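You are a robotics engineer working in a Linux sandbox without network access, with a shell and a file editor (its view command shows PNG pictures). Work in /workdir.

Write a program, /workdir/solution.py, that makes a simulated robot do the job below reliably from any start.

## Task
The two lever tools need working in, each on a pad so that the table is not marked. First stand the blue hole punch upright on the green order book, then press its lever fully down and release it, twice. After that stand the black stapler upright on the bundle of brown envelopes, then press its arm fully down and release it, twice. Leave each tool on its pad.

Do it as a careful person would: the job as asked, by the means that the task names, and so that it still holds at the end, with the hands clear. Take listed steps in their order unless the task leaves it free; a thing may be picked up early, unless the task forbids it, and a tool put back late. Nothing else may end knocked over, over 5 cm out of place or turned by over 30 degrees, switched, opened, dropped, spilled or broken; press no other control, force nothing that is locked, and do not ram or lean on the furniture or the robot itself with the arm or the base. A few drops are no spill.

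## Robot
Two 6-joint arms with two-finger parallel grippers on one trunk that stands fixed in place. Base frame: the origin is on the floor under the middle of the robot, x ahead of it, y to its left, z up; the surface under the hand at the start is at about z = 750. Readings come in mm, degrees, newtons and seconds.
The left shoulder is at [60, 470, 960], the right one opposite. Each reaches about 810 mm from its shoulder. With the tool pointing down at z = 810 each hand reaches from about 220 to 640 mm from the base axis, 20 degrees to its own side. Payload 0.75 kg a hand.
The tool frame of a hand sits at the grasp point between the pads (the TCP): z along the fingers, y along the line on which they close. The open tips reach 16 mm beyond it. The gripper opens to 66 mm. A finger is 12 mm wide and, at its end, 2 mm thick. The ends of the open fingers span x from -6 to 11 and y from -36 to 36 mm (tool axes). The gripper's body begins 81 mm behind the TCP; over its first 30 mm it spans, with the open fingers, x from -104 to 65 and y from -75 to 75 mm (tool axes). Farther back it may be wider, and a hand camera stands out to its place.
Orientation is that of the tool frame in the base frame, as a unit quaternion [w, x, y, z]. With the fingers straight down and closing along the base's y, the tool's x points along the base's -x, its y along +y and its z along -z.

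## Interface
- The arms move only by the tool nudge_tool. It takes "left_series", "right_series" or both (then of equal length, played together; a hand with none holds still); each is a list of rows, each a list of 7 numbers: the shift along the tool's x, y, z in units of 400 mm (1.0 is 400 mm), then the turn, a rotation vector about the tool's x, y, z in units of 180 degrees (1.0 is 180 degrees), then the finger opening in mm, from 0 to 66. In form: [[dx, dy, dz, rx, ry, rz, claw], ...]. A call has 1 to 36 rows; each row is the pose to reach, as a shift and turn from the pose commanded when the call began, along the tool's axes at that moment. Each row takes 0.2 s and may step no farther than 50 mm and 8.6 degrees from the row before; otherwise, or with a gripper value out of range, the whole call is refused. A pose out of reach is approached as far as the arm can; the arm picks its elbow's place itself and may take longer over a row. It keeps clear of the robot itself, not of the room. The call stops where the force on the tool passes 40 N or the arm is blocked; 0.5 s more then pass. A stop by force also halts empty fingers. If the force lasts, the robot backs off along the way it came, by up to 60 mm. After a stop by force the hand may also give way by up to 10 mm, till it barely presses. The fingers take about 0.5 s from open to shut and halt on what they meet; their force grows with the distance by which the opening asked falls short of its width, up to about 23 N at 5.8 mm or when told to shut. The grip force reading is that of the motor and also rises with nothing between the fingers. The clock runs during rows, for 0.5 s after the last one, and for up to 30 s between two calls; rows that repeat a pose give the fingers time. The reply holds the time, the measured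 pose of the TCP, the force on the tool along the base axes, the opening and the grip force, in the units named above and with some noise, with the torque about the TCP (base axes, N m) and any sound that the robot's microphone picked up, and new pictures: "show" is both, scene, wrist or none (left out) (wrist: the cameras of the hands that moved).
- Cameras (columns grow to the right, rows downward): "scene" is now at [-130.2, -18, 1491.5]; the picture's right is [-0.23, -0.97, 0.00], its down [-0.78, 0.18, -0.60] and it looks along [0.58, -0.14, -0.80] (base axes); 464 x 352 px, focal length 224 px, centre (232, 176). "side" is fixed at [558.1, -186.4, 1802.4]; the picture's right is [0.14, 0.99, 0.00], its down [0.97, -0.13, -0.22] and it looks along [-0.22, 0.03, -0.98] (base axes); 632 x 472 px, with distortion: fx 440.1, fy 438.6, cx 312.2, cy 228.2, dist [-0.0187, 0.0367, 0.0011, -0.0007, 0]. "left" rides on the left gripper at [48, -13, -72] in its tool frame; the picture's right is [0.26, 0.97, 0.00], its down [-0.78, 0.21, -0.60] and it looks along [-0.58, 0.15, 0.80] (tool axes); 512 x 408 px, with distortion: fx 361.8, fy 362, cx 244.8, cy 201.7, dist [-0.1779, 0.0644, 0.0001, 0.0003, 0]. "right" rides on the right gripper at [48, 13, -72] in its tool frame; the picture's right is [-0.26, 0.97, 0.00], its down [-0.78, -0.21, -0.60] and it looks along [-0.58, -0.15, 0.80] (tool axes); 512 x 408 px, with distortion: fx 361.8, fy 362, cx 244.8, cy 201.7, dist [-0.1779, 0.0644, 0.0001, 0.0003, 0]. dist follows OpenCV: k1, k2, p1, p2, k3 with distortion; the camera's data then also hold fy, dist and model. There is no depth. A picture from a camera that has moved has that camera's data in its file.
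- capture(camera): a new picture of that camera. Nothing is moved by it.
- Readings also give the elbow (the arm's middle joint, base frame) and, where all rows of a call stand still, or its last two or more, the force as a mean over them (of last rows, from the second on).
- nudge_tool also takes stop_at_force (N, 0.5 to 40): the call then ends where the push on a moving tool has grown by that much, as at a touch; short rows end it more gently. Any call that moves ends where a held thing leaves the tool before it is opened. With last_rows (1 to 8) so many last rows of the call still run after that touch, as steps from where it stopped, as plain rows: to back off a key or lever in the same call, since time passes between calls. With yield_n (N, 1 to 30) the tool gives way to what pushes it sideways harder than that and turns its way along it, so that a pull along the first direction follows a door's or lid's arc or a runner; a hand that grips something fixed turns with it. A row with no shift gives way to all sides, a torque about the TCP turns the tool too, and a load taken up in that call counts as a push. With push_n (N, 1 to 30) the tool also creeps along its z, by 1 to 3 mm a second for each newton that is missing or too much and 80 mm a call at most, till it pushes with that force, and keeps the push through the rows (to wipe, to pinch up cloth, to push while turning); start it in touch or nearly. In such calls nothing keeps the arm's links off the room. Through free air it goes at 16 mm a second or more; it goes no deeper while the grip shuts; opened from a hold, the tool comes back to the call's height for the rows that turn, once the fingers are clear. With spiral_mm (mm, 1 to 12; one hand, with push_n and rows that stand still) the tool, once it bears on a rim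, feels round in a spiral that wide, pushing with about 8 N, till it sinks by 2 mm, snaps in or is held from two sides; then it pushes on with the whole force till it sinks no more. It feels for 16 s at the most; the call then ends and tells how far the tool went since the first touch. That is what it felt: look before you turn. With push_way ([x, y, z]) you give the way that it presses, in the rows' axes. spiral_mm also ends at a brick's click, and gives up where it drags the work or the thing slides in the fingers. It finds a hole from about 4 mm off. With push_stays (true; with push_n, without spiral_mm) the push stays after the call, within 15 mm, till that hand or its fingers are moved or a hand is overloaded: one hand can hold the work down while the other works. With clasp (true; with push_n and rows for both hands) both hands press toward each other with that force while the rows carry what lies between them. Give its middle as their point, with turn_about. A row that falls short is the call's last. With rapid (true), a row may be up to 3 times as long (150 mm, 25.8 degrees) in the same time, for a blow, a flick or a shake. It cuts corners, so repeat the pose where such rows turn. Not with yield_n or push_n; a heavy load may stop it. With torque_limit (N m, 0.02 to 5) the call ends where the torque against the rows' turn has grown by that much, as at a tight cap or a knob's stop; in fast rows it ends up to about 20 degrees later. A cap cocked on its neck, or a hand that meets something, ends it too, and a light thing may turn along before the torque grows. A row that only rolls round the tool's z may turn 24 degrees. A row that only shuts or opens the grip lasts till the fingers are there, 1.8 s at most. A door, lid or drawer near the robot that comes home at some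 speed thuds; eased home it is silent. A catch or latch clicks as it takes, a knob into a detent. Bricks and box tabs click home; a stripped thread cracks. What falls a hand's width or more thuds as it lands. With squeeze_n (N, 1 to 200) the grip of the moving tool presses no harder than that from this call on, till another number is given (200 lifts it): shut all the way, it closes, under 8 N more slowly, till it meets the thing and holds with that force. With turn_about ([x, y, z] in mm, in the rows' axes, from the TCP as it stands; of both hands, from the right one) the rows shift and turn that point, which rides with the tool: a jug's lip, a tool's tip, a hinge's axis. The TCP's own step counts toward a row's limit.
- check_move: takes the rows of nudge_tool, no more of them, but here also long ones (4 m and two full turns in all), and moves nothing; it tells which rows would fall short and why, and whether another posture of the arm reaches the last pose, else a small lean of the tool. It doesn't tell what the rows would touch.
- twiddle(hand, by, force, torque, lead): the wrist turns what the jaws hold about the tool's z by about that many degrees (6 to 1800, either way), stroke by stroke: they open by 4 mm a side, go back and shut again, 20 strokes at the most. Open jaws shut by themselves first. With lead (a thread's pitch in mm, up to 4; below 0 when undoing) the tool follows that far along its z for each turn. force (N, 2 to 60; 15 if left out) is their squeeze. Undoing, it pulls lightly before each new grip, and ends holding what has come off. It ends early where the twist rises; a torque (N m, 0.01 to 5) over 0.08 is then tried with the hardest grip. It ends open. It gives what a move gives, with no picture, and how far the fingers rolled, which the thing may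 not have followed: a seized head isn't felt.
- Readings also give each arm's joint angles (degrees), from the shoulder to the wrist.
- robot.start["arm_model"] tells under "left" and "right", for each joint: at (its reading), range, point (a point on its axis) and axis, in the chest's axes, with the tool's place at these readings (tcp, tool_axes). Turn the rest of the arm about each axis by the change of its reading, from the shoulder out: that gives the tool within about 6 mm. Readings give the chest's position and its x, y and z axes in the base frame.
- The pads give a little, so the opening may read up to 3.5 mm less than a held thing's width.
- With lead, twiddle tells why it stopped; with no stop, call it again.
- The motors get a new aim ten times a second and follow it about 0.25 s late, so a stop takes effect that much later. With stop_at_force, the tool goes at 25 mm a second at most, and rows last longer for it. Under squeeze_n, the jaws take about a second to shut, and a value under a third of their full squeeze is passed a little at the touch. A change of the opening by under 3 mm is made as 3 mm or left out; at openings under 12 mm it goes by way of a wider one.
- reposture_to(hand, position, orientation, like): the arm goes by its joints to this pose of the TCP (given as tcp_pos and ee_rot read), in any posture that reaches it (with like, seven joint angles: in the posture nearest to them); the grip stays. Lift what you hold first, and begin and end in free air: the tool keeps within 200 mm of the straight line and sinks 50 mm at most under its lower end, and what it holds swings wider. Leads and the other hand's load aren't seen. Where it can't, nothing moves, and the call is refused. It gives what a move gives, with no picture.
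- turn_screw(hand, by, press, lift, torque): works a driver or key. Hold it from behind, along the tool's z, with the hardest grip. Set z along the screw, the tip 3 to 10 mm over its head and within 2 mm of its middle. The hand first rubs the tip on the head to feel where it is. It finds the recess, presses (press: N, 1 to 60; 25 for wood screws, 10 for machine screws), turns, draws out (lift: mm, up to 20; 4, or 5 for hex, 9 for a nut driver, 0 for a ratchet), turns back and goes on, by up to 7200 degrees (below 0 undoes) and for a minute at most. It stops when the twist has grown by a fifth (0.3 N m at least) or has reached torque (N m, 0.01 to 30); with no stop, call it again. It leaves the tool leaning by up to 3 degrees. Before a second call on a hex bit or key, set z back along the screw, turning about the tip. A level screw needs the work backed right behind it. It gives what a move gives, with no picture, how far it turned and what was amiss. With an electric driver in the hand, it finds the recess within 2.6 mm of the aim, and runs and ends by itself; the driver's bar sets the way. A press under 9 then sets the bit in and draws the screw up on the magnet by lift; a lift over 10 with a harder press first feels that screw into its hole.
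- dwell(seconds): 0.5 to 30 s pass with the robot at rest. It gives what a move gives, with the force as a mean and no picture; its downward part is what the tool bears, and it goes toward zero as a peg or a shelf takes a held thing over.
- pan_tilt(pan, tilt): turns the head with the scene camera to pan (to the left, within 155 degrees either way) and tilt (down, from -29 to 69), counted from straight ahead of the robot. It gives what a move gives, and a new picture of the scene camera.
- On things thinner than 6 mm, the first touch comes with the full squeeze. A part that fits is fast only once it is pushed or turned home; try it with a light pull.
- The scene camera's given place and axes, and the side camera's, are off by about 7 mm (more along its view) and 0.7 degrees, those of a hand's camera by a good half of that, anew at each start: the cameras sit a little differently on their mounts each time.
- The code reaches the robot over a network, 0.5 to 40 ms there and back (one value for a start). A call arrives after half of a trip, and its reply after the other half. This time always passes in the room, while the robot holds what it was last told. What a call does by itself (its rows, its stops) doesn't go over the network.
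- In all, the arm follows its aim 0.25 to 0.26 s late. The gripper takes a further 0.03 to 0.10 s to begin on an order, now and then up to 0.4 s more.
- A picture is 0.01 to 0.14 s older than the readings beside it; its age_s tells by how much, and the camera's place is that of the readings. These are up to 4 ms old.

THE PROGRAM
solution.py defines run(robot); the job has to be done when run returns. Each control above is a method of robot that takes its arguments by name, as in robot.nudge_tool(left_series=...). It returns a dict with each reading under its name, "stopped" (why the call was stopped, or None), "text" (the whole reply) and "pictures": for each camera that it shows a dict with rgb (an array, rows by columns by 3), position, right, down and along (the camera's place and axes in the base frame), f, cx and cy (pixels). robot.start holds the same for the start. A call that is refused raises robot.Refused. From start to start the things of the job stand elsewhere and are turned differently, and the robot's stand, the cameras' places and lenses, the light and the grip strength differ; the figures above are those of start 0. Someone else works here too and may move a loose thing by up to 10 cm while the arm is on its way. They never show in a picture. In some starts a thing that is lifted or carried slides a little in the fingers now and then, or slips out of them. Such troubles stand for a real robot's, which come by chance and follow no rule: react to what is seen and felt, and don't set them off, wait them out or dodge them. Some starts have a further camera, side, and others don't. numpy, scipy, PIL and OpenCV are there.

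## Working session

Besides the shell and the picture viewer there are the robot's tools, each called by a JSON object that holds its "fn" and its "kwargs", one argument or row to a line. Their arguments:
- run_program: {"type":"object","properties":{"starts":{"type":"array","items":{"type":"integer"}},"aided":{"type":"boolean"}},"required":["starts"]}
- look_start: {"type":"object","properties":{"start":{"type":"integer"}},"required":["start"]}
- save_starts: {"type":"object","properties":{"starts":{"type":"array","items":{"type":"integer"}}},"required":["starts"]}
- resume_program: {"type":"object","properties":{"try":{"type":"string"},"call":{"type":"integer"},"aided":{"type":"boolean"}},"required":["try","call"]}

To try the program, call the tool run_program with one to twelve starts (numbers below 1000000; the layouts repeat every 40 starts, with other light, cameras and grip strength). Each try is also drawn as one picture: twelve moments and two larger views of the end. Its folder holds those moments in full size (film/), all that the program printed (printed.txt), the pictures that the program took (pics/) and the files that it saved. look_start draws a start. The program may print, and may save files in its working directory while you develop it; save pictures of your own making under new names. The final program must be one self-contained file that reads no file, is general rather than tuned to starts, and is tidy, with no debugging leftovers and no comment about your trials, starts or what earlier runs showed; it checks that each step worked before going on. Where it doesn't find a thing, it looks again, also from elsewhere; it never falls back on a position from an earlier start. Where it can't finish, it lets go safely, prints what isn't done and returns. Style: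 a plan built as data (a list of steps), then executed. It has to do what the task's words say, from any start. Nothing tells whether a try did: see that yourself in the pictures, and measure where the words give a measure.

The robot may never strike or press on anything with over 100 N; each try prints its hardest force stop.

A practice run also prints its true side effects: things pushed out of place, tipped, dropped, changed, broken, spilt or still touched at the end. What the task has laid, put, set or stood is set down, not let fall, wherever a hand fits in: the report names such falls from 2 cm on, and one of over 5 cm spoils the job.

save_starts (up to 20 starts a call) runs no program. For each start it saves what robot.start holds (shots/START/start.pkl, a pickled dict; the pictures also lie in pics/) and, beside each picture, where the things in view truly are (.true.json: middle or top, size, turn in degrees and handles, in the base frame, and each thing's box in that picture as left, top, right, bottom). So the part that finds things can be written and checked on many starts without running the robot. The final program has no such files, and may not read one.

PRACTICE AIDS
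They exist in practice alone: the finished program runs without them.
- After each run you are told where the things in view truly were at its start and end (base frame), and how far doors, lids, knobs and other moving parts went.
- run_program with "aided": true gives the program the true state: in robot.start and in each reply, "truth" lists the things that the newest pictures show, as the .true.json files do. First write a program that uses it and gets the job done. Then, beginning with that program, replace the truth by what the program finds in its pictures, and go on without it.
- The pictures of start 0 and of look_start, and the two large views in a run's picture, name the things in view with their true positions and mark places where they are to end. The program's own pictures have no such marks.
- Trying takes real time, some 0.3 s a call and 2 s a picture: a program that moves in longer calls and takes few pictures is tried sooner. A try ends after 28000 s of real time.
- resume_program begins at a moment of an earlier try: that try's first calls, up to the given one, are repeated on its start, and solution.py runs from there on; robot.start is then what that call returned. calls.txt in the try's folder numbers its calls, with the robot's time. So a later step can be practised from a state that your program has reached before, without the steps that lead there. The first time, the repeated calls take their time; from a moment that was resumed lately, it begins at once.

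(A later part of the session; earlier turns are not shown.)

```bash
cd /workdir; ls; ls runs | tail -20; wc -l src/*.py; cat src/build.sh; cat src/a_geo.py src/b_things.py
```

```text
dev
pics
runs
shots
solution.py
src
start0
003_start2
004_start3
005_start3
006_start40
006_start41
006_start42
006_start43
006_start44
006_start45
006_start46
006_start47
006_start48
006_start49
006_start50
006_start57
   73 src/a_geo.py
  106 src/b_things.py
  224 src/c_vision.py
  108 src/d_arm.py
  211 src/e_plan.py
   89 src/f_motion.py
  377 src/g_job.py
   26 src/z_debug.py
 1214 total
cd /workdir/src; cat a_geo.py b_things.py c_vision.py d_arm.py e_plan.py f_motion.py g_job.py > ../dev/core.py
cat ../dev/core.py z_debug.py > ../solution.py; python -c "import sys; sys.path.insert(0,'/workdir'); import solution"
"""Stand the hole punch and the stapler on their pads and work each lever twice.

Lengths are in mm and angles in degrees, in the robot's base frame, unless a name says otherwise.
The pose of a thing is the array [x, y, yaw, z of its underside].
"""
import itertools
import math
from dataclasses import dataclass

import cv2
import numpy as np
from scipy.spatial.transform import Rotation

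TABLE_Z = 750.0
PLATFORM_FRONT, PLATFORM_TOP = 180, 835     # the plate on which the arms stand
UP = np.array([0.0, 0.0, 1.0])
SIDES = ("left", "right")


class Setback(Exception):
    """A step did not work; the message says what was seen or felt."""


# ---------------------------------------------------------------- geometry

def unit(v):
    return np.asarray(v, float) / np.linalg.norm(v)


def wrap(angle, period=360):
    return (angle + period / 2) % period - period / 2


def from_rotvec(v):
    return Rotation.from_rotvec(v).as_matrix()


def to_rotvec(R):
    return Rotation.from_matrix(R).as_rotvec()


def about(axis, degrees):
    """Rotation matrices about the x (0), y (1) or z (2) axis, for one angle or an array of them."""
    a = np.radians(degrees)
    i, j = (axis + 1) % 3, (axis + 2) % 3
    R = np.zeros(np.shape(a) + (3, 3))
    R[..., axis, axis] = 1
    R[..., i, i] = R[..., j, j] = np.cos(a)
    R[..., j, i] = np.sin(a)
    R[..., i, j] = -np.sin(a)
    return R


def aimed(heading, pitch, roll):
    """Tool orientation whose fingers point along a heading, so many degrees below level."""
    return about(2, heading) @ about(1, 90 + np.asarray(pitch)) @ about(2, roll)


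def origin(pose):
    return np.array([pose[0], pose[1], pose[3]])


def placed(points, pose):
    return np.asarray(points, float) @ about(2, pose[2]).T + origin(pose)


def lattice(xs, ys, zs):
    return np.array(list(itertools.product(xs, ys, zs)), float)


def ramp(value, zero, one):
    return np.clip((value - zero) / (one - zero), 0, 1)


# ---------------------------------------------------------------- the things

def slab(x0, x1, y0, y1, z0, z1, radius, bevel):
    """Corners of a box with rounded uprights and a bevelled top."""
    centres = [(x1 - radius, y1 - radius), (x0 + radius, y1 - radius),
               (x0 + radius, y0 + radius), (x1 - radius, y0 + radius)]
    return np.array([[x + r * math.cos(a), y + r * math.sin(a), z]
                     for r, z in ((radius, z0), (radius, z1 - bevel), (radius - bevel, z1))
                     for k, (x, y) in enumerate(centres)
                     for a in np.radians(90 * k + np.arange(0, 91, 30))])


def punch_shape():
    ribs = [lattice((-half, half), (y,), (top - thick, top)) for half, y, top, thick in
            ((54, 31, 39, 3), (54, 16, 51, 7), (54, -4, 61.5, 8), (54, -24, 68, 8), (53.5, -44, 73, 8),
             (28, -48, 73, 8))]
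    lever = [np.vstack(ribs[k:k + n]) for k, n in ((0, 2), (1, 2), (2, 2), (3, 3))]
    return [slab(-57.5, 57.5, -52.5, 52.5, 1, 15.5, 7, 2), slab(-52.5, 52.5, 0, 45, 15.5, 37, 4, 2)] + lever


def stapler_shape():
    sections = ((-68, 11.5, 45, 53), (-56, 16, 43.5, 57), (-35, 17, 41.5, 58), (0, 17, 37.5, 55.5),
                (35, 17, 34, 49), (66, 17, 30.5, 41), (71.5, 12, 30, 37))
    arm = [[x, sign * y, z] for x, half, low, top in sections for sign in (-1, 1) for y, z in
           ((half - 2, low), (half, low + 3), (half, max(low + 3, top - 6.5)), (0.7 * half, top))]
    return [slab(-75, 75, -19, 19, 1, 7.5, 12, 3), slab(43, 66.5, -15, 15, 7.5, 32, 3, 0), np.array(arm)]


@dataclass(frozen=True, eq=False)
class Thing:
    name: str
    size: tuple             # along its own x, y and z
    parts: list             # convex point sets that make up its outline
    symmetry: int           # the turn after which its outline is the same
    stamp: tuple = ()       # where it bears a red stamp

    def solid(self, pose):
        return placed(np.vstack(self.parts), pose)


def top_face(x, y, z):
    return [lattice((-x / 2, x / 2), (-y / 2, y / 2), (z,))]


BOOK = Thing("order book", (155, 210, 13), top_face(155, 210, 13), 180)
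ENVELOPES = Thing("bundle of envelopes", (222, 112, 14), top_face(222, 112, 14), 180, stamp=(82, 32))
PUNCH = Thing("hole punch", (115, 105, 73), punch_shape(), 360)
STAPLER = Thing("stapler", (150, 38, 58), stapler_shape(), 360)
THINGS = (PUNCH, STAPLER, BOOK, ENVELOPES)


@dataclass(frozen=True, eq=False)
class Grip:
    """A pose of the hand on a thing, in the thing's own frame."""
    point: tuple
    heading: float
    pitch: float
    roll: float
    level_pitch: float      # the hand's pitch at which the thing hangs level
    cost: float

    def on(self, pose, pitch=None):
        return placed(self.point, pose), aimed(pose[2] + self.heading, self.pitch if pitch is None else pitch, self.roll)


def punch_grips():
    """The punch is too wide for the jaws, so the front of its lever is pinched, head-on or at a corner.

    Taken steeply, the lever swings flat between the pads as it is lifted.
    """
    grips = []
    for slant, roll in itertools.product((0, -38, 38), (90, -90)):
        R = about(0, -14.5) @ aimed(90 + slant, 0, roll)
        heading, level = math.degrees(math.atan2(R[1, 2], R[0, 2])), -math.degrees(math.asin(R[2, 2]))
        twist = math.degrees(to_rotvec(aimed(heading, level, 0).T @ R)[2])
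        point = (40 * math.tan(math.radians(slant)), -32, 68)
        grips += [Grip(point, heading, level + extra, twist, level, extra / 60 + 1.2 * bool(slant))
                  for extra in (2, 10, 20, 30, 40, 50)]
    return grips


def stapler_grips():
    """The stapler is taken across its arm, with the hand upright or leaning along it."""
    return [Grip((2, 0, 43), heading, pitch, roll, pitch, (90 - pitch) / 80 + roll / 900)
            for heading in (0, 180) for pitch in (90, 75, 60, 50, 40, 30) for roll in (0, 180)]


@dataclass(frozen=True, eq=False)
class Tool:
    """How a lever tool is held and worked. Points are in the thing's own frame."""
    thing: Thing
    pad: Thing
    grips: list
    landing_tilts: tuple    # by how much it may lean as it is set down
    opening: float          # of the fingers before the grip
    held_width: tuple       # least and greatest opening while it is held
    press_point: tuple
    stroke: tuple           # the way that the press point goes
    press_opening: float


PUNCH_TOOL = Tool(PUNCH, BOOK, punch_grips(), (0, 7, 14), 54, (4, 16), (0, -32, 70.5), (0, -7, -18.5), 0)
STAPLER_TOOL = Tool(STAPLER, ENVELOPES, stapler_grips(), (0,), 66, (26, 42), (-30, 0, 57.5), (-4, 0, -14), 13)
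TOOLS = (PUNCH_TOOL, STAPLER_TOOL)
```

```bash
cd /workdir; cat src/c_vision.py
```

```text
# ---------------------------------------------------------------- seeing

def sample(image, uv):
    """The image's values at an array of points."""
    grid = uv.astype(np.float32, copy=False).reshape(-1, uv.shape[-2], 2)
    return cv2.remap(image, grid, None, cv2.INTER_LINEAR).reshape(uv.shape[:-1] + image.shape[2:])


class View:
    """A picture without distortion, with a map for each thing of how much the pixels look like it."""

    def __init__(self, picture, hand=None, opening=66):
        self.eye = np.array(picture["position"], float)
        u, _, vt = np.linalg.svd(np.c_[picture["right"], picture["down"], picture["along"]])
        self.axes = u @ vt
        self.pivot = hand[0] if hand else self.eye
        self.doubt = np.repeat([5.0, 0.045] if hand else [4.0, 0.007], 3)    # of its place: mm, radians
        self.undistort(picture, *((1, 24) if hand else (2, 0)))
        if hand:
            for sign in (-1, 1):
                finger = np.vstack([lattice((-11, 11), sign * (opening / 2 + np.array([-5, 7])), (21,)),
                                    lattice((-22, 22), sign * (opening / 2 + np.array([-6, 42])), (-35,))])
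                self.hide(hand[0] + finger @ hand[1].T)
        self.classify(close_up=hand is not None)
        if self.eye[2] > PLATFORM_TOP:
            pixels = np.dstack(np.indices(self.clear.shape)[::-1])
            self.clear[self.ground(pixels, PLATFORM_TOP)[..., 0] < PLATFORM_FRONT + 8] = 0

    def undistort(self, picture, zoom, border):
        rgb = picture["rgb"]
        rows, columns = rgb.shape[:2]
        self.f = picture["f"] * zoom
        self.centre = np.array([picture["cx"], picture["cy"]]) * zoom + border
        lens = np.array([[picture["f"], 0, picture["cx"]],
                         [0, picture.get("fy", picture["f"]), picture["cy"]], [0, 0, 1.0]])
        ideal = np.array([[self.f, 0, self.centre[0]], [0, self.f, self.centre[1]], [0, 0, 1]])
        u, v = cv2.initUndistortRectifyMap(lens, np.array(picture.get("dist", np.zeros(5)), float), None, ideal,
                                           (columns * zoom + 2 * border, rows * zoom + 2 * border), cv2.CV_32F)
        self.rgb = cv2.remap(cv2.GaussianBlur(rgb.astype(np.float32), (0, 0), 0.6), u, v, cv2.INTER_LINEAR,
                             borderMode=cv2.BORDER_REPLICATE)
        self.clear = ((u > 1) & (u < columns - 2) & (v > 1) & (v < rows - 2)).astype(np.uint8)

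    def classify(self, close_up):
        """Colours are judged against the table's wood and the greys in view, which takes out exposure and cast."""
        r, g, b = np.moveaxis(self.rgb + 8, 2, 0)
        warm, light = np.log(r / b), np.log(r + g + b)
        wood = (warm > 0.35) & (r > g) & (g > b) & (r > 70)
        if wood.sum() < 500:
            wood = self.clear > 0
        wood_warm = float(np.median(warm[wood]))
        greys = warm[(np.abs(warm - wood_warm + 0.8) < 0.35) & (g < 1.2 * r)]
        cast = float(np.clip(np.median(greys) if len(greys) else 0, wood_warm - 0.92, wood_warm - 0.62))
        r, b, warm = r * math.exp(-cast / 2), b * math.exp(cast / 2), warm - cast
        yellow = np.maximum(r, g) - b
        yellow /= max(float(np.median(yellow[wood])), 20)
        light -= float(np.median(light[wood]))
        green = ramp(np.log(g / r), 0.03, 0.17) * ramp(np.log(g / b), 0.05, 0.19) * ramp(np.log(g / b), 1.25, 0.95)
        if close_up:
            glare = cv2.morphologyEx(ramp(light, -0.3, 0.0), cv2.MORPH_OPEN, np.ones((15, 15), np.uint8))
            dull = ramp(yellow, 0.55, 0.15) + np.minimum(ramp(warm, 0.5, 0.15), ramp(yellow, 0.7, 0.4))
            dark = 0.5 * dull * (1 - glare) * (1 - green)
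        else:
            dark = ramp(yellow, 0.8, 0.35) * ramp(light, 0.05, -0.3) * (1 - green)
        self.backdrop = np.maximum(ramp(warm, 0.12, 0.3), green)
        self.wood = ramp(warm, 0.2, 0.35) * ramp(light, -1.0, -0.7) * (1 - green)
        self.red = ramp(np.log(r * b / g ** 2) - float(np.median(np.log(r * b / g ** 2)[wood])), 0.2, 0.45)
        self.evidence = {
            BOOK: green,
            ENVELOPES: ramp(warm, 0.82, 0.5) * ramp(warm, 0.15, 0.3) * ramp(light, -0.9, -0.5) * (1 - green),
            PUNCH: np.maximum(dark, ramp(warm, 0.05, -0.1) * (1 - green)),
            STAPLER: dark * ramp(warm, -0.45, -0.25)}

    def hide(self, points, error=None):
        hull = cv2.convexHull(np.clip(self.project(points, error), -5e3, 5e3).astype(np.int32))
        cv2.fillConvexPoly(self.clear, hull, 0)

    def project(self, points, error=None):
        """Pixels of points; error is the shift and turn by which the camera is off its reported place."""
        if error is not None:
            points = (points - self.pivot - error[:3]) @ from_rotvec(error[3:]) + self.pivot
        seen = (points - self.eye) @ self.axes
        return seen[..., :2] / np.maximum(seen[..., 2:], 5) * self.f + self.centre

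    def ground(self, uv, z, error=np.zeros(6)):
        """Where the rays through pixels meet the level z; far ahead for those that don't."""
        turn = from_rotvec(error[3:])
        eye = turn @ (self.eye - self.pivot) + self.pivot + error[:3]
        rays = np.insert((uv - self.centre) / self.f, 2, 1, axis=-1) @ (turn @ self.axes).T
        return np.where(rays[..., 2:] < -0.01, eye + rays * (z - eye[2]) / np.minimum(rays[..., 2:], -0.01), 1e5)

    def hide_thing(self, thing, sighting):
        points = thing.solid(sighting.pose)
        self.hide(points + 0.08 * (points - points.mean(0)), sighting.error)


def outline(view, thing, pose, error=None, gap=4):
    """Points of the thing that lie on its outline in the view, and the outward normals there."""
    hulls = []
    for part in thing.parts:
        uv = view.project(placed(part, pose), error)
        order = cv2.convexHull(uv.astype(np.float32), returnPoints=False)[:, 0]
        edge = np.roll(uv[order], -1, 0) - uv[order]
        length = np.linalg.norm(edge, axis=1) + 1e-9
        hulls.append((part[order], uv[order], length, np.c_[edge[:, 1], -edge[:, 0]] / length[:, None]))
    points, normals = [], []
    for k, (corners, uv, length, normal) in enumerate(hulls):
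        way = np.r_[0, np.cumsum(length)]
        at = np.arange(gap / 2, way[-1], max(gap, way[-1] / 400))
        i = np.searchsorted(way, at) - 1
        j = (i + 1) % len(corners)
        share = ((at - way[i]) / length[i])[:, None]
        outside = uv[i] * (1 - share) + uv[j] * share + 2.5 * normal[i]
        free = np.ones(len(at), bool)
        for _, other, _, other_normal in hulls[:k] + hulls[k + 1:]:
            free &= (outside @ other_normal.T - (other * other_normal).sum(1)).max(1) > 0
        points.append((corners[i] * (1 - share) + corners[j] * share)[free])
        normals.append(normal[i][free])
    return np.vstack(points), np.vstack(normals)


def find_edges(view, thing, uv, normals, reach, band=4):
    """For each outline point: how far out the thing's edge lies, how distinct it is, and whether it is in view."""
    steps = np.arange(-reach - band, reach + band + 1)
    lines = uv[:, None] + normals[:, None] * steps[None, :, None]
    n = 2 * reach + 1
    total = np.c_[np.zeros(len(uv)), np.cumsum(sample(view.evidence[thing], lines), 1)]
    drop = (total[:, band:band + n] - total[:, :n] - total[:, 2 * band + 1:] + total[:, band + 1:band + 1 + n]) / band
    colour = sample(view.rgb, lines)
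    sharp = (np.linalg.norm(colour[:, band + 1:band + 1 + n] - colour[:, band - 1:band - 1 + n], axis=2)
             / (colour[:, band:band + n].sum(2) / 6 + 60))
    sharp /= sharp.max(1, keepdims=True) + 0.1
    clear = sample(view.clear, lines)[:, band:band + n] > 0
    score = np.maximum(drop, 0) * (0.15 + sharp) * np.exp(-0.5 * (steps[band:band + n] / (0.8 * reach)) ** 2) * clear
    row, best = np.arange(len(uv)), np.clip(score.argmax(1), 1, n - 2)
    before, peak, after = (score[row, best + k] for k in (-1, 0, 1))
    offset = best - reach + np.clip(0.5 * (before - after) / np.minimum(before - 2 * peak + after, -1e-6), -1, 1)
    seen = clear[:, reach]
    return offset, np.clip(drop[row, best], 0, 1) * (seen & clear[row, best - 1] & clear[row, best + 1]), seen


@dataclass
class Sighting:
    pose: np.ndarray
    match: float            # how well the outline lies on distinct edges, 0 to 1
    seen: float             # the share of the outline that is in view
    error: np.ndarray       # of the camera's place


def fit(view, thing, pose):
    """Pull the thing's outline onto the edges in the view, correcting the camera's place along with it."""
    z, prior = pose[3], np.r_[pose[:3], np.zeros(6)]
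    stiffness = 1 / np.r_[200, 200, 60, view.doubt] ** 2
    state = prior.copy()
    for reach in (16, 12, 8, 6, 4, 4):
        points, normals = outline(view, thing, np.r_[state[:3], z], state[3:])

        def pixels(s):
            return view.project(placed(points, np.r_[s[:3], z]), s[3:])

        uv = pixels(state)
        offset, weight, seen = find_edges(view, thing, uv, normals, reach)
        slope = np.stack([((pixels(state + nudge) - uv) * normals).sum(1) / nudge.sum()
                          for nudge in np.diag([0.1] * 6 + [1e-3] * 3)], 1)
        scale, miss = reach / 4, offset
        for leniency in (3, 1, 1, 1, 1):
            w = weight / (1 + (miss / (scale * leniency)) ** 2) / (2 * scale) ** 2
            change = np.linalg.solve(slope.T @ (slope * w[:, None]) + np.diag(stiffness),
                                     slope.T @ (w * offset) - stiffness * (state - prior))
            miss = offset - slope @ change
        state = state + change
    pose, error = np.r_[state[:2], wrap(state[2]), z], state[3:]
    if len(thing.parts) > 1:
        weight = weight * sample(view.backdrop, pixels(state) + 7 * normals)
    match = (weight * np.exp(-0.5 * (miss / 2) ** 2)).sum() / max(seen.sum(), 0.6 * len(seen))
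    match *= surface_match(view, thing, pose, error)
    return Sighting(pose, match - 0.005 * ((error / view.doubt) ** 2).sum(), seen.mean(), error)


def surface_match(view, thing, pose, error):
    """Whether what lies inside the outline looks like the thing, 0 to 1."""
    def values(image, points):
        return sample(image, view.project(placed(points, pose), error))

    body = np.vstack([part.mean(0) + share * (part - part.mean(0)) for part in thing.parts for share in (0.3, 0.55, 0.8)])
    clear = values(view.clear, body)
    match = min(1, (values(view.evidence[thing], body) * clear).sum() / max(clear.sum(), 1) / 0.7)
    if thing.stamp:
        patch = lattice((-10, 0, 10), (-10, 0, 10), thing.size[2:])
        corners = np.vstack([patch + sign * np.r_[thing.stamp, 0] for sign in (1, -1)])
        match *= 0.5 + 0.5 * max(values(view.red, corners).max(), 0.6 * (1 - values(view.clear, corners).min()))
    return match


def scan(view, thing, centre, radius, yaws):
    """For each yaw, the pose near the centre at which the outline has the most contrast, with that contrast."""
    scale = view.f / max(np.linalg.norm(centre - view.eye), 100)
    blurred = cv2.GaussianBlur(np.where(view.clear > 0, view.evidence[thing] - 0.5, 0).astype(np.float32),
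                               (0, 0), 3 * scale)
    span = np.arange(-radius, radius + 1, 8)
    shifts = lattice(span, span, (0,))
    found = []
    for yaw in yaws:
        pose = np.array([centre[0], centre[1], yaw, centre[2]])
        points, normals = outline(view, thing, pose, gap=12 * scale)
        uv = view.project(placed(points, pose) + shifts[:, None])
        contrast = (sample(blurred, uv - 6 * scale * normals) - sample(blurred, uv + 6 * scale * normals)).mean(1)
        pose[:2] += shifts[contrast.argmax(), :2]
        found.append((contrast.max(), pose))
    return found


def search(view, thing, centres, radius, yaws=None, tries=6):
    """Sightings of the thing around the given places, the best first."""
    if yaws is None:
        yaws = np.arange(0, thing.symmetry, 12)
    found = [hit for centre in centres for hit in scan(view, thing, centre, radius, yaws)]
    starts = []
    for _, pose in sorted(found, key=lambda hit: -hit[0]):
        if len(starts) < tries and all(math.dist(pose[:2], other[:2]) > 40
                                       or abs(wrap(pose[2] - other[2], thing.symmetry)) > 30 for other in starts):
            starts.append(pose)
    return sorted((fit(view, thing, pose) for pose in starts), key=lambda sighting: -sighting.match)
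```

```bash
cd /workdir; cat src/d_arm.py src/e_plan.py
```

```text
# ---------------------------------------------------------------- the arms' reach and the room

SHOULDERS = {"left": np.array([60, 470, 960.0]), "right": np.array([60, -470, 960.0])}
UPPER_ARM, FOREARM, WRIST_TO_TCP, ELBOW_BEND = 305.9, 300.0, 199.7, 11.3
JOINT_LOW = np.array([-172, -100, 28, -172, -102, -172.0])
JOINT_HIGH = np.array([172, 67, 172, 172, 122, 172.0])
JOINT_STIFFNESS = np.array([250, 250, 450, 80, 80, 30.0])
MIRROR = {"left": np.array([-1, 1, 1, -1, 1, -1]), "right": np.ones(6)}     # joint readings to the angles used here
CAMERAS = {side: (np.array([48, 13 * s, -72.0]), unit([-0.42, -0.11 * s, 0.92]))     # place and best line of sight
           for side, s in (("left", -1), ("right", 1))}
FINGERS = np.vstack([lattice((0,), (-36, 36), (16,)), lattice((-15, 15), (-55, 55), (-35,))])
PALM = np.vstack([lattice((-104, -48, 8, 65), (-75, -25, 25, 75), (-81, -115)), lattice((65,), (-35, 35), (-60,)),
                  lattice((-32, 32), (-32, 32), (-160, -200, -235))])
HAND = np.vstack([FINGERS, PALM])


def forward(side, q):
    """TCP, tool orientation, elbow and wrist for joint angles (..., 6)."""
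    swivel = about(2, q[..., 0])
    elbow = SHOULDERS[side] + (swivel @ about(1, q[..., 1] + ELBOW_BEND))[..., 2] * UPPER_ARM
    forearm = swivel @ about(1, q[..., 1] + q[..., 2])
    wrist = elbow + forearm[..., 2] * FOREARM
    R = forearm @ about(2, q[..., 3]) @ about(1, q[..., 4]) @ about(2, q[..., 5])
    return wrist + R[..., 2] * WRIST_TO_TCP, R, elbow, wrist


def postures(side, p, R):
    """The two sets of joint angles (..., 2, 6) for tool poses, with the wrist bent either way."""
    x, y, z = np.moveaxis(p - R[..., 2] * WRIST_TO_TCP - SHOULDERS[side], -1, 0)
    bend = np.arccos(np.clip((x * x + y * y + z * z - UPPER_ARM ** 2 - FOREARM ** 2) / (2 * UPPER_ARM * FOREARM), -1, 1))
    lean = np.arctan2(np.hypot(x, y), z) - np.arctan2(FOREARM * np.sin(bend), UPPER_ARM + FOREARM * np.cos(bend))
    q1, q2, q3 = np.degrees(np.arctan2(y, x)), np.degrees(lean) - ELBOW_BEND, np.degrees(bend) + ELBOW_BEND
    M = np.swapaxes(about(2, q1) @ about(1, q2 + q3), -1, -2) @ R
    q4 = np.degrees(np.arctan2(M[..., 1, 2], M[..., 0, 2]))
    q5 = np.degrees(np.arccos(np.clip(M[..., 2, 2], -1, 1)))
    q6 = np.degrees(np.arctan2(M[..., 2, 1], -M[..., 2, 0]))
    return np.stack([np.stack([q1, q2, q3, q4, q5, q6], -1),
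                     np.stack([q1, q2, q3, wrap(q4 + 180), -q5, wrap(q6 + 180)], -1)], -2)


def strain(q):
    """Cost of postures: it grows near the joints' limits, full stretch and a straight wrist."""
    margin = np.minimum(q - JOINT_LOW, JOINT_HIGH - q)
    cost = (ramp(margin, 18, 0) ** 2).sum(-1) + ramp(q[..., 2], 65, 28) ** 2 + ramp(np.abs(q[..., 4]), 18, 0) ** 2
    return np.where((margin > 0).all(-1), cost, np.inf)


def follow(side, p, R, q):
    """Joint angles along a path of tool poses that begins near the posture q."""
    path = []
    for pair in postures(side, p, R):
        q = pair[np.abs(pair - q).sum(1).argmin()]
        path.append(q)


def give(side, q):
    """How the tool is displaced for each mm that an upward push lifts it."""
    slope = (forward(side, q + 0.01 * np.eye(6))[0] - forward(side, q)[0]).T
    way = slope @ (slope[2] / JOINT_STIFFNESS)
    return way / way[2]


def carried(points, p, R):
    """Points of the tool frame for an array of tool poses."""
    return p[..., None, :] + points @ np.swapaxes(R, -1, -2)


def arm_bulk(side, q):
    """Convex point sets that enclose the arm."""
    p, R, elbow, wrist = forward(side, q)
    cube = lattice(*[(-38, 38)] * 3)
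    links = [np.vstack([a + cube, b + cube]) for a, b in ((SHOULDERS[side], elbow), (elbow, wrist))]
    return links + [carried(PALM, p, R), carried(np.vstack([FINGERS, lattice((-25, 25), (-70, 70), (-81,))]), p, R)]


class Room:
    """A map of how high things reach, a little widened."""
    CELL, CORNER, SHAPE = 6, np.array([-300, -1000]), (240, 334)
    CLUTTER_HEIGHT = 35

    def __init__(self, clutter, solids):
        x = self.cells()[..., 0]
        height = np.where(x < PLATFORM_FRONT, PLATFORM_TOP, TABLE_Z + self.CLUTTER_HEIGHT * clutter).astype(np.float32)
        columns = [shoulder + lattice((-70, 70), (-70, 70), (60,)) for shoulder in SHOULDERS.values()]
        for solid in solids + columns + [lattice((-300, -30), (-110, 110), (1600,))]:
            layer = np.zeros_like(height)
            corners = np.round((solid[:, :2] - self.CORNER) / self.CELL).astype(np.int32)
            cv2.fillConvexPoly(layer, cv2.convexHull(corners[:, ::-1].copy()), float(solid[:, 2].max()))
            height = np.maximum(height, layer)
        self.height = cv2.dilate(height, cv2.getStructuringElement(cv2.MORPH_ELLIPSE, (5, 5)))

    @classmethod
    def cells(cls):
        xy = np.moveaxis(np.indices(cls.SHAPE), 0, 2) * cls.CELL + cls.CORNER
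        return np.dstack([xy, np.full(cls.SHAPE, TABLE_Z)])

    def clearance(self, points):
        """The least height of each set of points (..., n, 3) over what lies under it."""
        cell = np.clip(np.round((points[..., :2] - self.CORNER) / self.CELL).astype(int), 0, np.array(self.SHAPE) - 1)
        return (points[..., 2] - self.height[cell[..., 0], cell[..., 1]]).min(-1)

    def crowding(self, p, R, wanted=25, least=0, points=HAND):
        """Cost of tool poses for leaving less room than wanted."""
        room = self.clearance(carried(points, p, R))
        return np.where(room >= least, 2 * ramp(room, wanted, least) ** 2, np.inf)


# ---------------------------------------------------------------- planning

HOVER = 22          # of a carried tool over its pad
RUN_UP = 65         # from which the fingers go straight onto a tool


@dataclass
class Hold:
    tool: Tool
    side: str
    grip: Grip

    def load(self):
        """Points that enclose the hanging thing, in the tool frame."""
        x, y, z = self.tool.thing.size
        box = lattice(np.linspace(-x / 2, x / 2, 4), np.linspace(-y / 2, y / 2, 3), (0, z / 2))
        return (box - self.grip.point) @ aimed(self.grip.heading, self.grip.level_pitch, self.grip.roll)


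@dataclass
class Carry:
    hold: Hold
    q: np.ndarray           # the posture at the grip
    p: np.ndarray           # the path of the TCP, from over the grip to over the goal
    R: np.ndarray
    end: np.ndarray         # x, y, heading and pitch of the hand at the end of the path
    goal: np.ndarray        # the pose in which the thing is left
    cost: float


def pad_margin(tool, pose, pad_pose):
    """How far the tool's foot keeps inside the pad's edges."""
    foot = (placed(tool.thing.parts[0], pose) - origin(pad_pose)) @ about(2, pad_pose[2])
    return (np.array(tool.pad.size[:2]) / 2 - np.abs(foot[:, :2]).max(0)).min()


def pad_goals(tool, pad_pose):
    """Poses for the tool on the middle of its pad, each with a cost for leaving little margin."""
    poses = [pad_pose + [0, 0, turn, tool.pad.size[2]] for turn in np.arange(0, 360, 7.5)]
    margins = np.array([pad_margin(tool, pose, pad_pose) for pose in poses])
    return list(zip((margins.max() - margins) / 30 + np.maximum(16 - margins, 0) / 7, poses))


def landings(hold, room, goals):
    """The ways to set the held tool down at one of the goals: (cost, pose of the thing, pitch of the hand)."""
    options = [(cost + tilt / 14, pose, hold.grip.level_pitch + tilt)
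               for cost, pose in goals for tilt in hold.tool.landing_tilts]
    p, R = map(np.array, zip(*(hold.grip.on(pose, pitch) for _, pose, pitch in options)))
    extra = strain(postures(hold.side, p, R)).min(-1) + room.crowding(p, R, 22, 8, PALM)
    return sorted(((cost + more, pose, pitch) for (cost, pose, pitch), more in zip(options, extra) if more < np.inf),
                  key=lambda landing: landing[0])


def carry_path(hold, start, end, floor, bow, lead):
    """Tool poses from start to end (x, y, heading, pitch), with the load's lowest point at the floor height.

    The path bows sideways by bow; a lead over 1 puts the change of pitch off till late.
    """
    change = end - start
    s = np.linspace(0, 1, 2 + int(max(np.hypot(*change[:2]) / 14, abs(change[2]) / 4, abs(change[3]) / 2, 2)))
    aside = np.array([-change[1], change[0]]) / max(np.hypot(*change[:2]), 1)
    xy = start[:2] + np.outer(s, change[:2]) + np.outer(np.sin(np.pi * s), bow * aside)
    R = aimed(start[2] + s * change[2], start[3] + s ** lead * change[3], hold.grip.roll)
    return np.c_[xy, floor - (R[:, 2] @ hold.load().T).min(1)], R


def best_carry(hold, q, start, landing, room, bound=np.inf):
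    """The best path for a held tool from start (x, y, heading, pitch) to a landing, if one costs under the bound."""
    base, goal, pitch = landing
    best = None
    floor = TABLE_Z + hold.tool.pad.size[2] + HOVER
    turn = wrap(goal[2] + hold.grip.heading - start[2])
    bulk = np.vstack([HAND, hold.load()])
    variants = itertools.product((0, 30, 65), (0, 70, -70), (turn, turn - math.copysign(360, turn)), (0.8, 2))
    for rise, bow, by, lead in variants:
        cost = base + rise / 25 + abs(bow) / 150 + abs(by) / 200 + lead / 20
        if cost >= bound or abs(by) > 270 or (lead > 1 and pitch == start[3]):
            continue
        end = np.r_[hold.grip.on(goal)[0][:2], start[2] + by, pitch]
        p, R = carry_path(hold, start, end, floor + rise, bow, lead)
        joints = follow(hold.side, p, R, q)
        steps = np.abs(np.diff(joints, axis=0, prepend=[q])).max(1)
        if steps[0] > 45 or steps[1:].max() > 20:
            continue
        cost += 0.5 * strain(joints).max() + room.crowding(p, R, 18, -4, bulk).max()
        if cost < bound:
            best, bound = Carry(hold, q, p, R, end, goal, cost), cost
    return best


def cheapest_carry(options, rooms):
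    """The best carry among options (hold, posture, start, landing), or None."""
    best = None
    for hold, q, start, landing in sorted(options, key=lambda option: option[3][0])[:400]:
        best = best_carry(hold, q, start, landing, rooms[hold.side], best.cost if best else np.inf) or best
    return best


def draw_out(thing, pose):
    """How far forward a thing has to go before it can be lifted past the robot's platform."""
    return max(0.0, PLATFORM_FRONT + 28 - placed(thing.parts[0], pose)[:, 0].min())


def plan_carry(tool, pose, goals, rooms, favourite=None):
    """The best way to take the tool from its pose to one of the goals, or None."""
    options = []
    for side, grip in itertools.product(SIDES, tool.grips):
        hold = Hold(tool, side, grip)
        p, R = grip.on(pose)
        way = p - np.outer(np.linspace(0, RUN_UP, 4), R[:, 2])
        turned = np.broadcast_to(R, (len(way), 3, 3))
        cost = grip.cost + rooms[side].crowding(way, turned, 25, 8, PALM).max() + (favourite not in (None, hold))
        start = np.r_[p[0] + draw_out(tool.thing, pose), p[1], pose[2] + grip.heading, grip.pitch]
        ends = None
        for q in postures(side, p, R):
            joints = follow(side, way, turned, q)
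            grip_cost = cost + strain(joints).max()
            if grip_cost < np.inf and np.abs(np.diff(joints, axis=0)).max() < 30:
                ends = landings(hold, rooms[side], goals) if ends is None else ends
                options += [(hold, q, start, (grip_cost + more, goal, pitch)) for more, goal, pitch in ends]
    return cheapest_carry(options, rooms)


def plan_stopover(tool, poses, rooms):
    """A carry to a free place on the table from which the pad is well reached, with the cost of both legs."""
    here, goals = poses[tool.thing], pad_goals(tool, poses[tool.pad])
    places = [here[:2]] + [here[:2] + share * (poses[other][:2] - here[:2])
                           for other in THINGS if other is not tool.thing for share in (0.3, 0.55)]
    x, y, _ = tool.thing.size
    foot = lattice(np.linspace(-x / 2 - 10, x / 2 + 10, 7), np.linspace(-y / 2 - 20, y / 2 + 20, 5), (1,))
    stops = []
    for place, yaw in itertools.product(places, range(0, 360 // len({g.heading % 180 for g in tool.grips}), 45)):
        stop = np.r_[place, yaw, TABLE_Z]
        if rooms["left"].clearance(placed(foot, stop)) > 0:
            onward = plan_carry(tool, stop, goals, rooms)
            stops += [(onward.cost + 1.5, stop)] if onward else []
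    return plan_carry(tool, here, stops, rooms) if stops else None


@dataclass
class Station:
    """A pose of a hand, with the posture for it."""
    side: str
    p: np.ndarray
    R: np.ndarray
    q: np.ndarray
    cost: float


def cheapest_station(side, p, R, cost, near):
    """The best among tool poses with costs, for an arm that comes from the posture near."""
    q = postures(side, p, R)
    total = cost[:, None] + strain(q) + np.abs(q - near).max(-1) / 150
    i, j = np.unravel_index(total.argmin(), total.shape)
    return Station(side, p[i], R[i], q[i, j], total[i, j])


def plan_look(side, room, target, distance, near, across=None, avoid=None):
    """A pose from which the hand's camera looks down on the target.

    With across, the view should cross that heading; with avoid, it should differ from that line of sight.
    """
    heading, pitch, roll, stretch = np.array(list(itertools.product(
        range(0, 360, 15), range(30, 115, 10), (0, 90, 180, -90), (1, 0.85, 1.2)))).T
    R = aimed(heading, pitch, roll)
    eye, sight = CAMERAS[side]
    line = R @ sight
    p = target - R @ eye - line * (distance * stretch)[:, None]
    elevation = -np.degrees(np.arcsin(line[:, 2]))
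    cost = room.crowding(p, R, 45, 25) + 2 * np.abs(stretch - 1) + (np.maximum(52 - elevation, 0) / 18) ** 2
    ray = target - line[:, None] * (distance * stretch)[:, None, None] * np.linspace(0.4, 1, 6)[:, None]
    cost[room.clearance(ray) < 15] = np.inf
    if across is not None:
        cost += 3 * ramp(np.abs(line @ about(2, across)[:, 1]), 0.5, 0)
    if avoid is not None:
        cost += 4 * ramp(line @ avoid, 0.75, 1)
    return cheapest_station(side, p, R, cost, near)


def plan_press(tool, pose, side, room, near):
    """The hand's pose with its fingertips on the lever."""
    turn, pitch = np.array(list(itertools.product(range(0, 360, 10), (90, 80, 70, 60, 50, 42, 35, 28)))).T
    R = aimed(pose[2] + turn, pitch, 0)
    p = placed(tool.press_point, pose) - R @ np.array([0, 0, 16.0]) - R[..., 0] * 5 * (pitch < 85)[:, None]
    cost = (90 - pitch) / 50 + room.crowding(p - 25 * UP, R, 25, 8, PALM)
    for height in (40, -45):
        cost = cost + strain(postures(side, p + height * UP, R)).min(-1)
    if tool.press_opening:
        cost = cost + 2.5 * np.sin(np.radians(turn)) ** 2       # the fingertips straddle a narrow arm
    return cheapest_station(side, p, R, cost, near)


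def plan_travel(side, room, start, goal):
    """Postures that take an empty hand from start to goal, raising the shoulder as far as the room needs."""
    def room_along(a, b):
        p, R, _, _ = forward(side, np.linspace(a, b, 25))
        return room.clearance(carried(HAND, p, R)).min()

    def raised(q):
        least = min(room_along(q, q) - 3, 15)
        return [up for up in (q - [0, by, 0, 0, 0, 0] for by in (0, 6, 13, 22, 35))
                if up[1] > min(JOINT_LOW[1], q[1] - 1) and room_along(q, up) >= least]

    routes = [(start[1] - a[1] + goal[1] - b[1], [a, b]) for a in raised(start) for b in raised(goal)]
    routes += [(cost + 100, [a, np.r_[(a[0] + b[0]) / 2, -10, 85, (a[3:] + b[3:]) / 2], b]) for cost, (a, b) in routes]
    for _, route in sorted(routes, key=lambda r: r[0]):
        if all(room_along(a, b) >= 30 for a, b in zip(route, route[1:])):
            return route + [goal]
    raise Setback("the %s arm finds no free way" % side)
```

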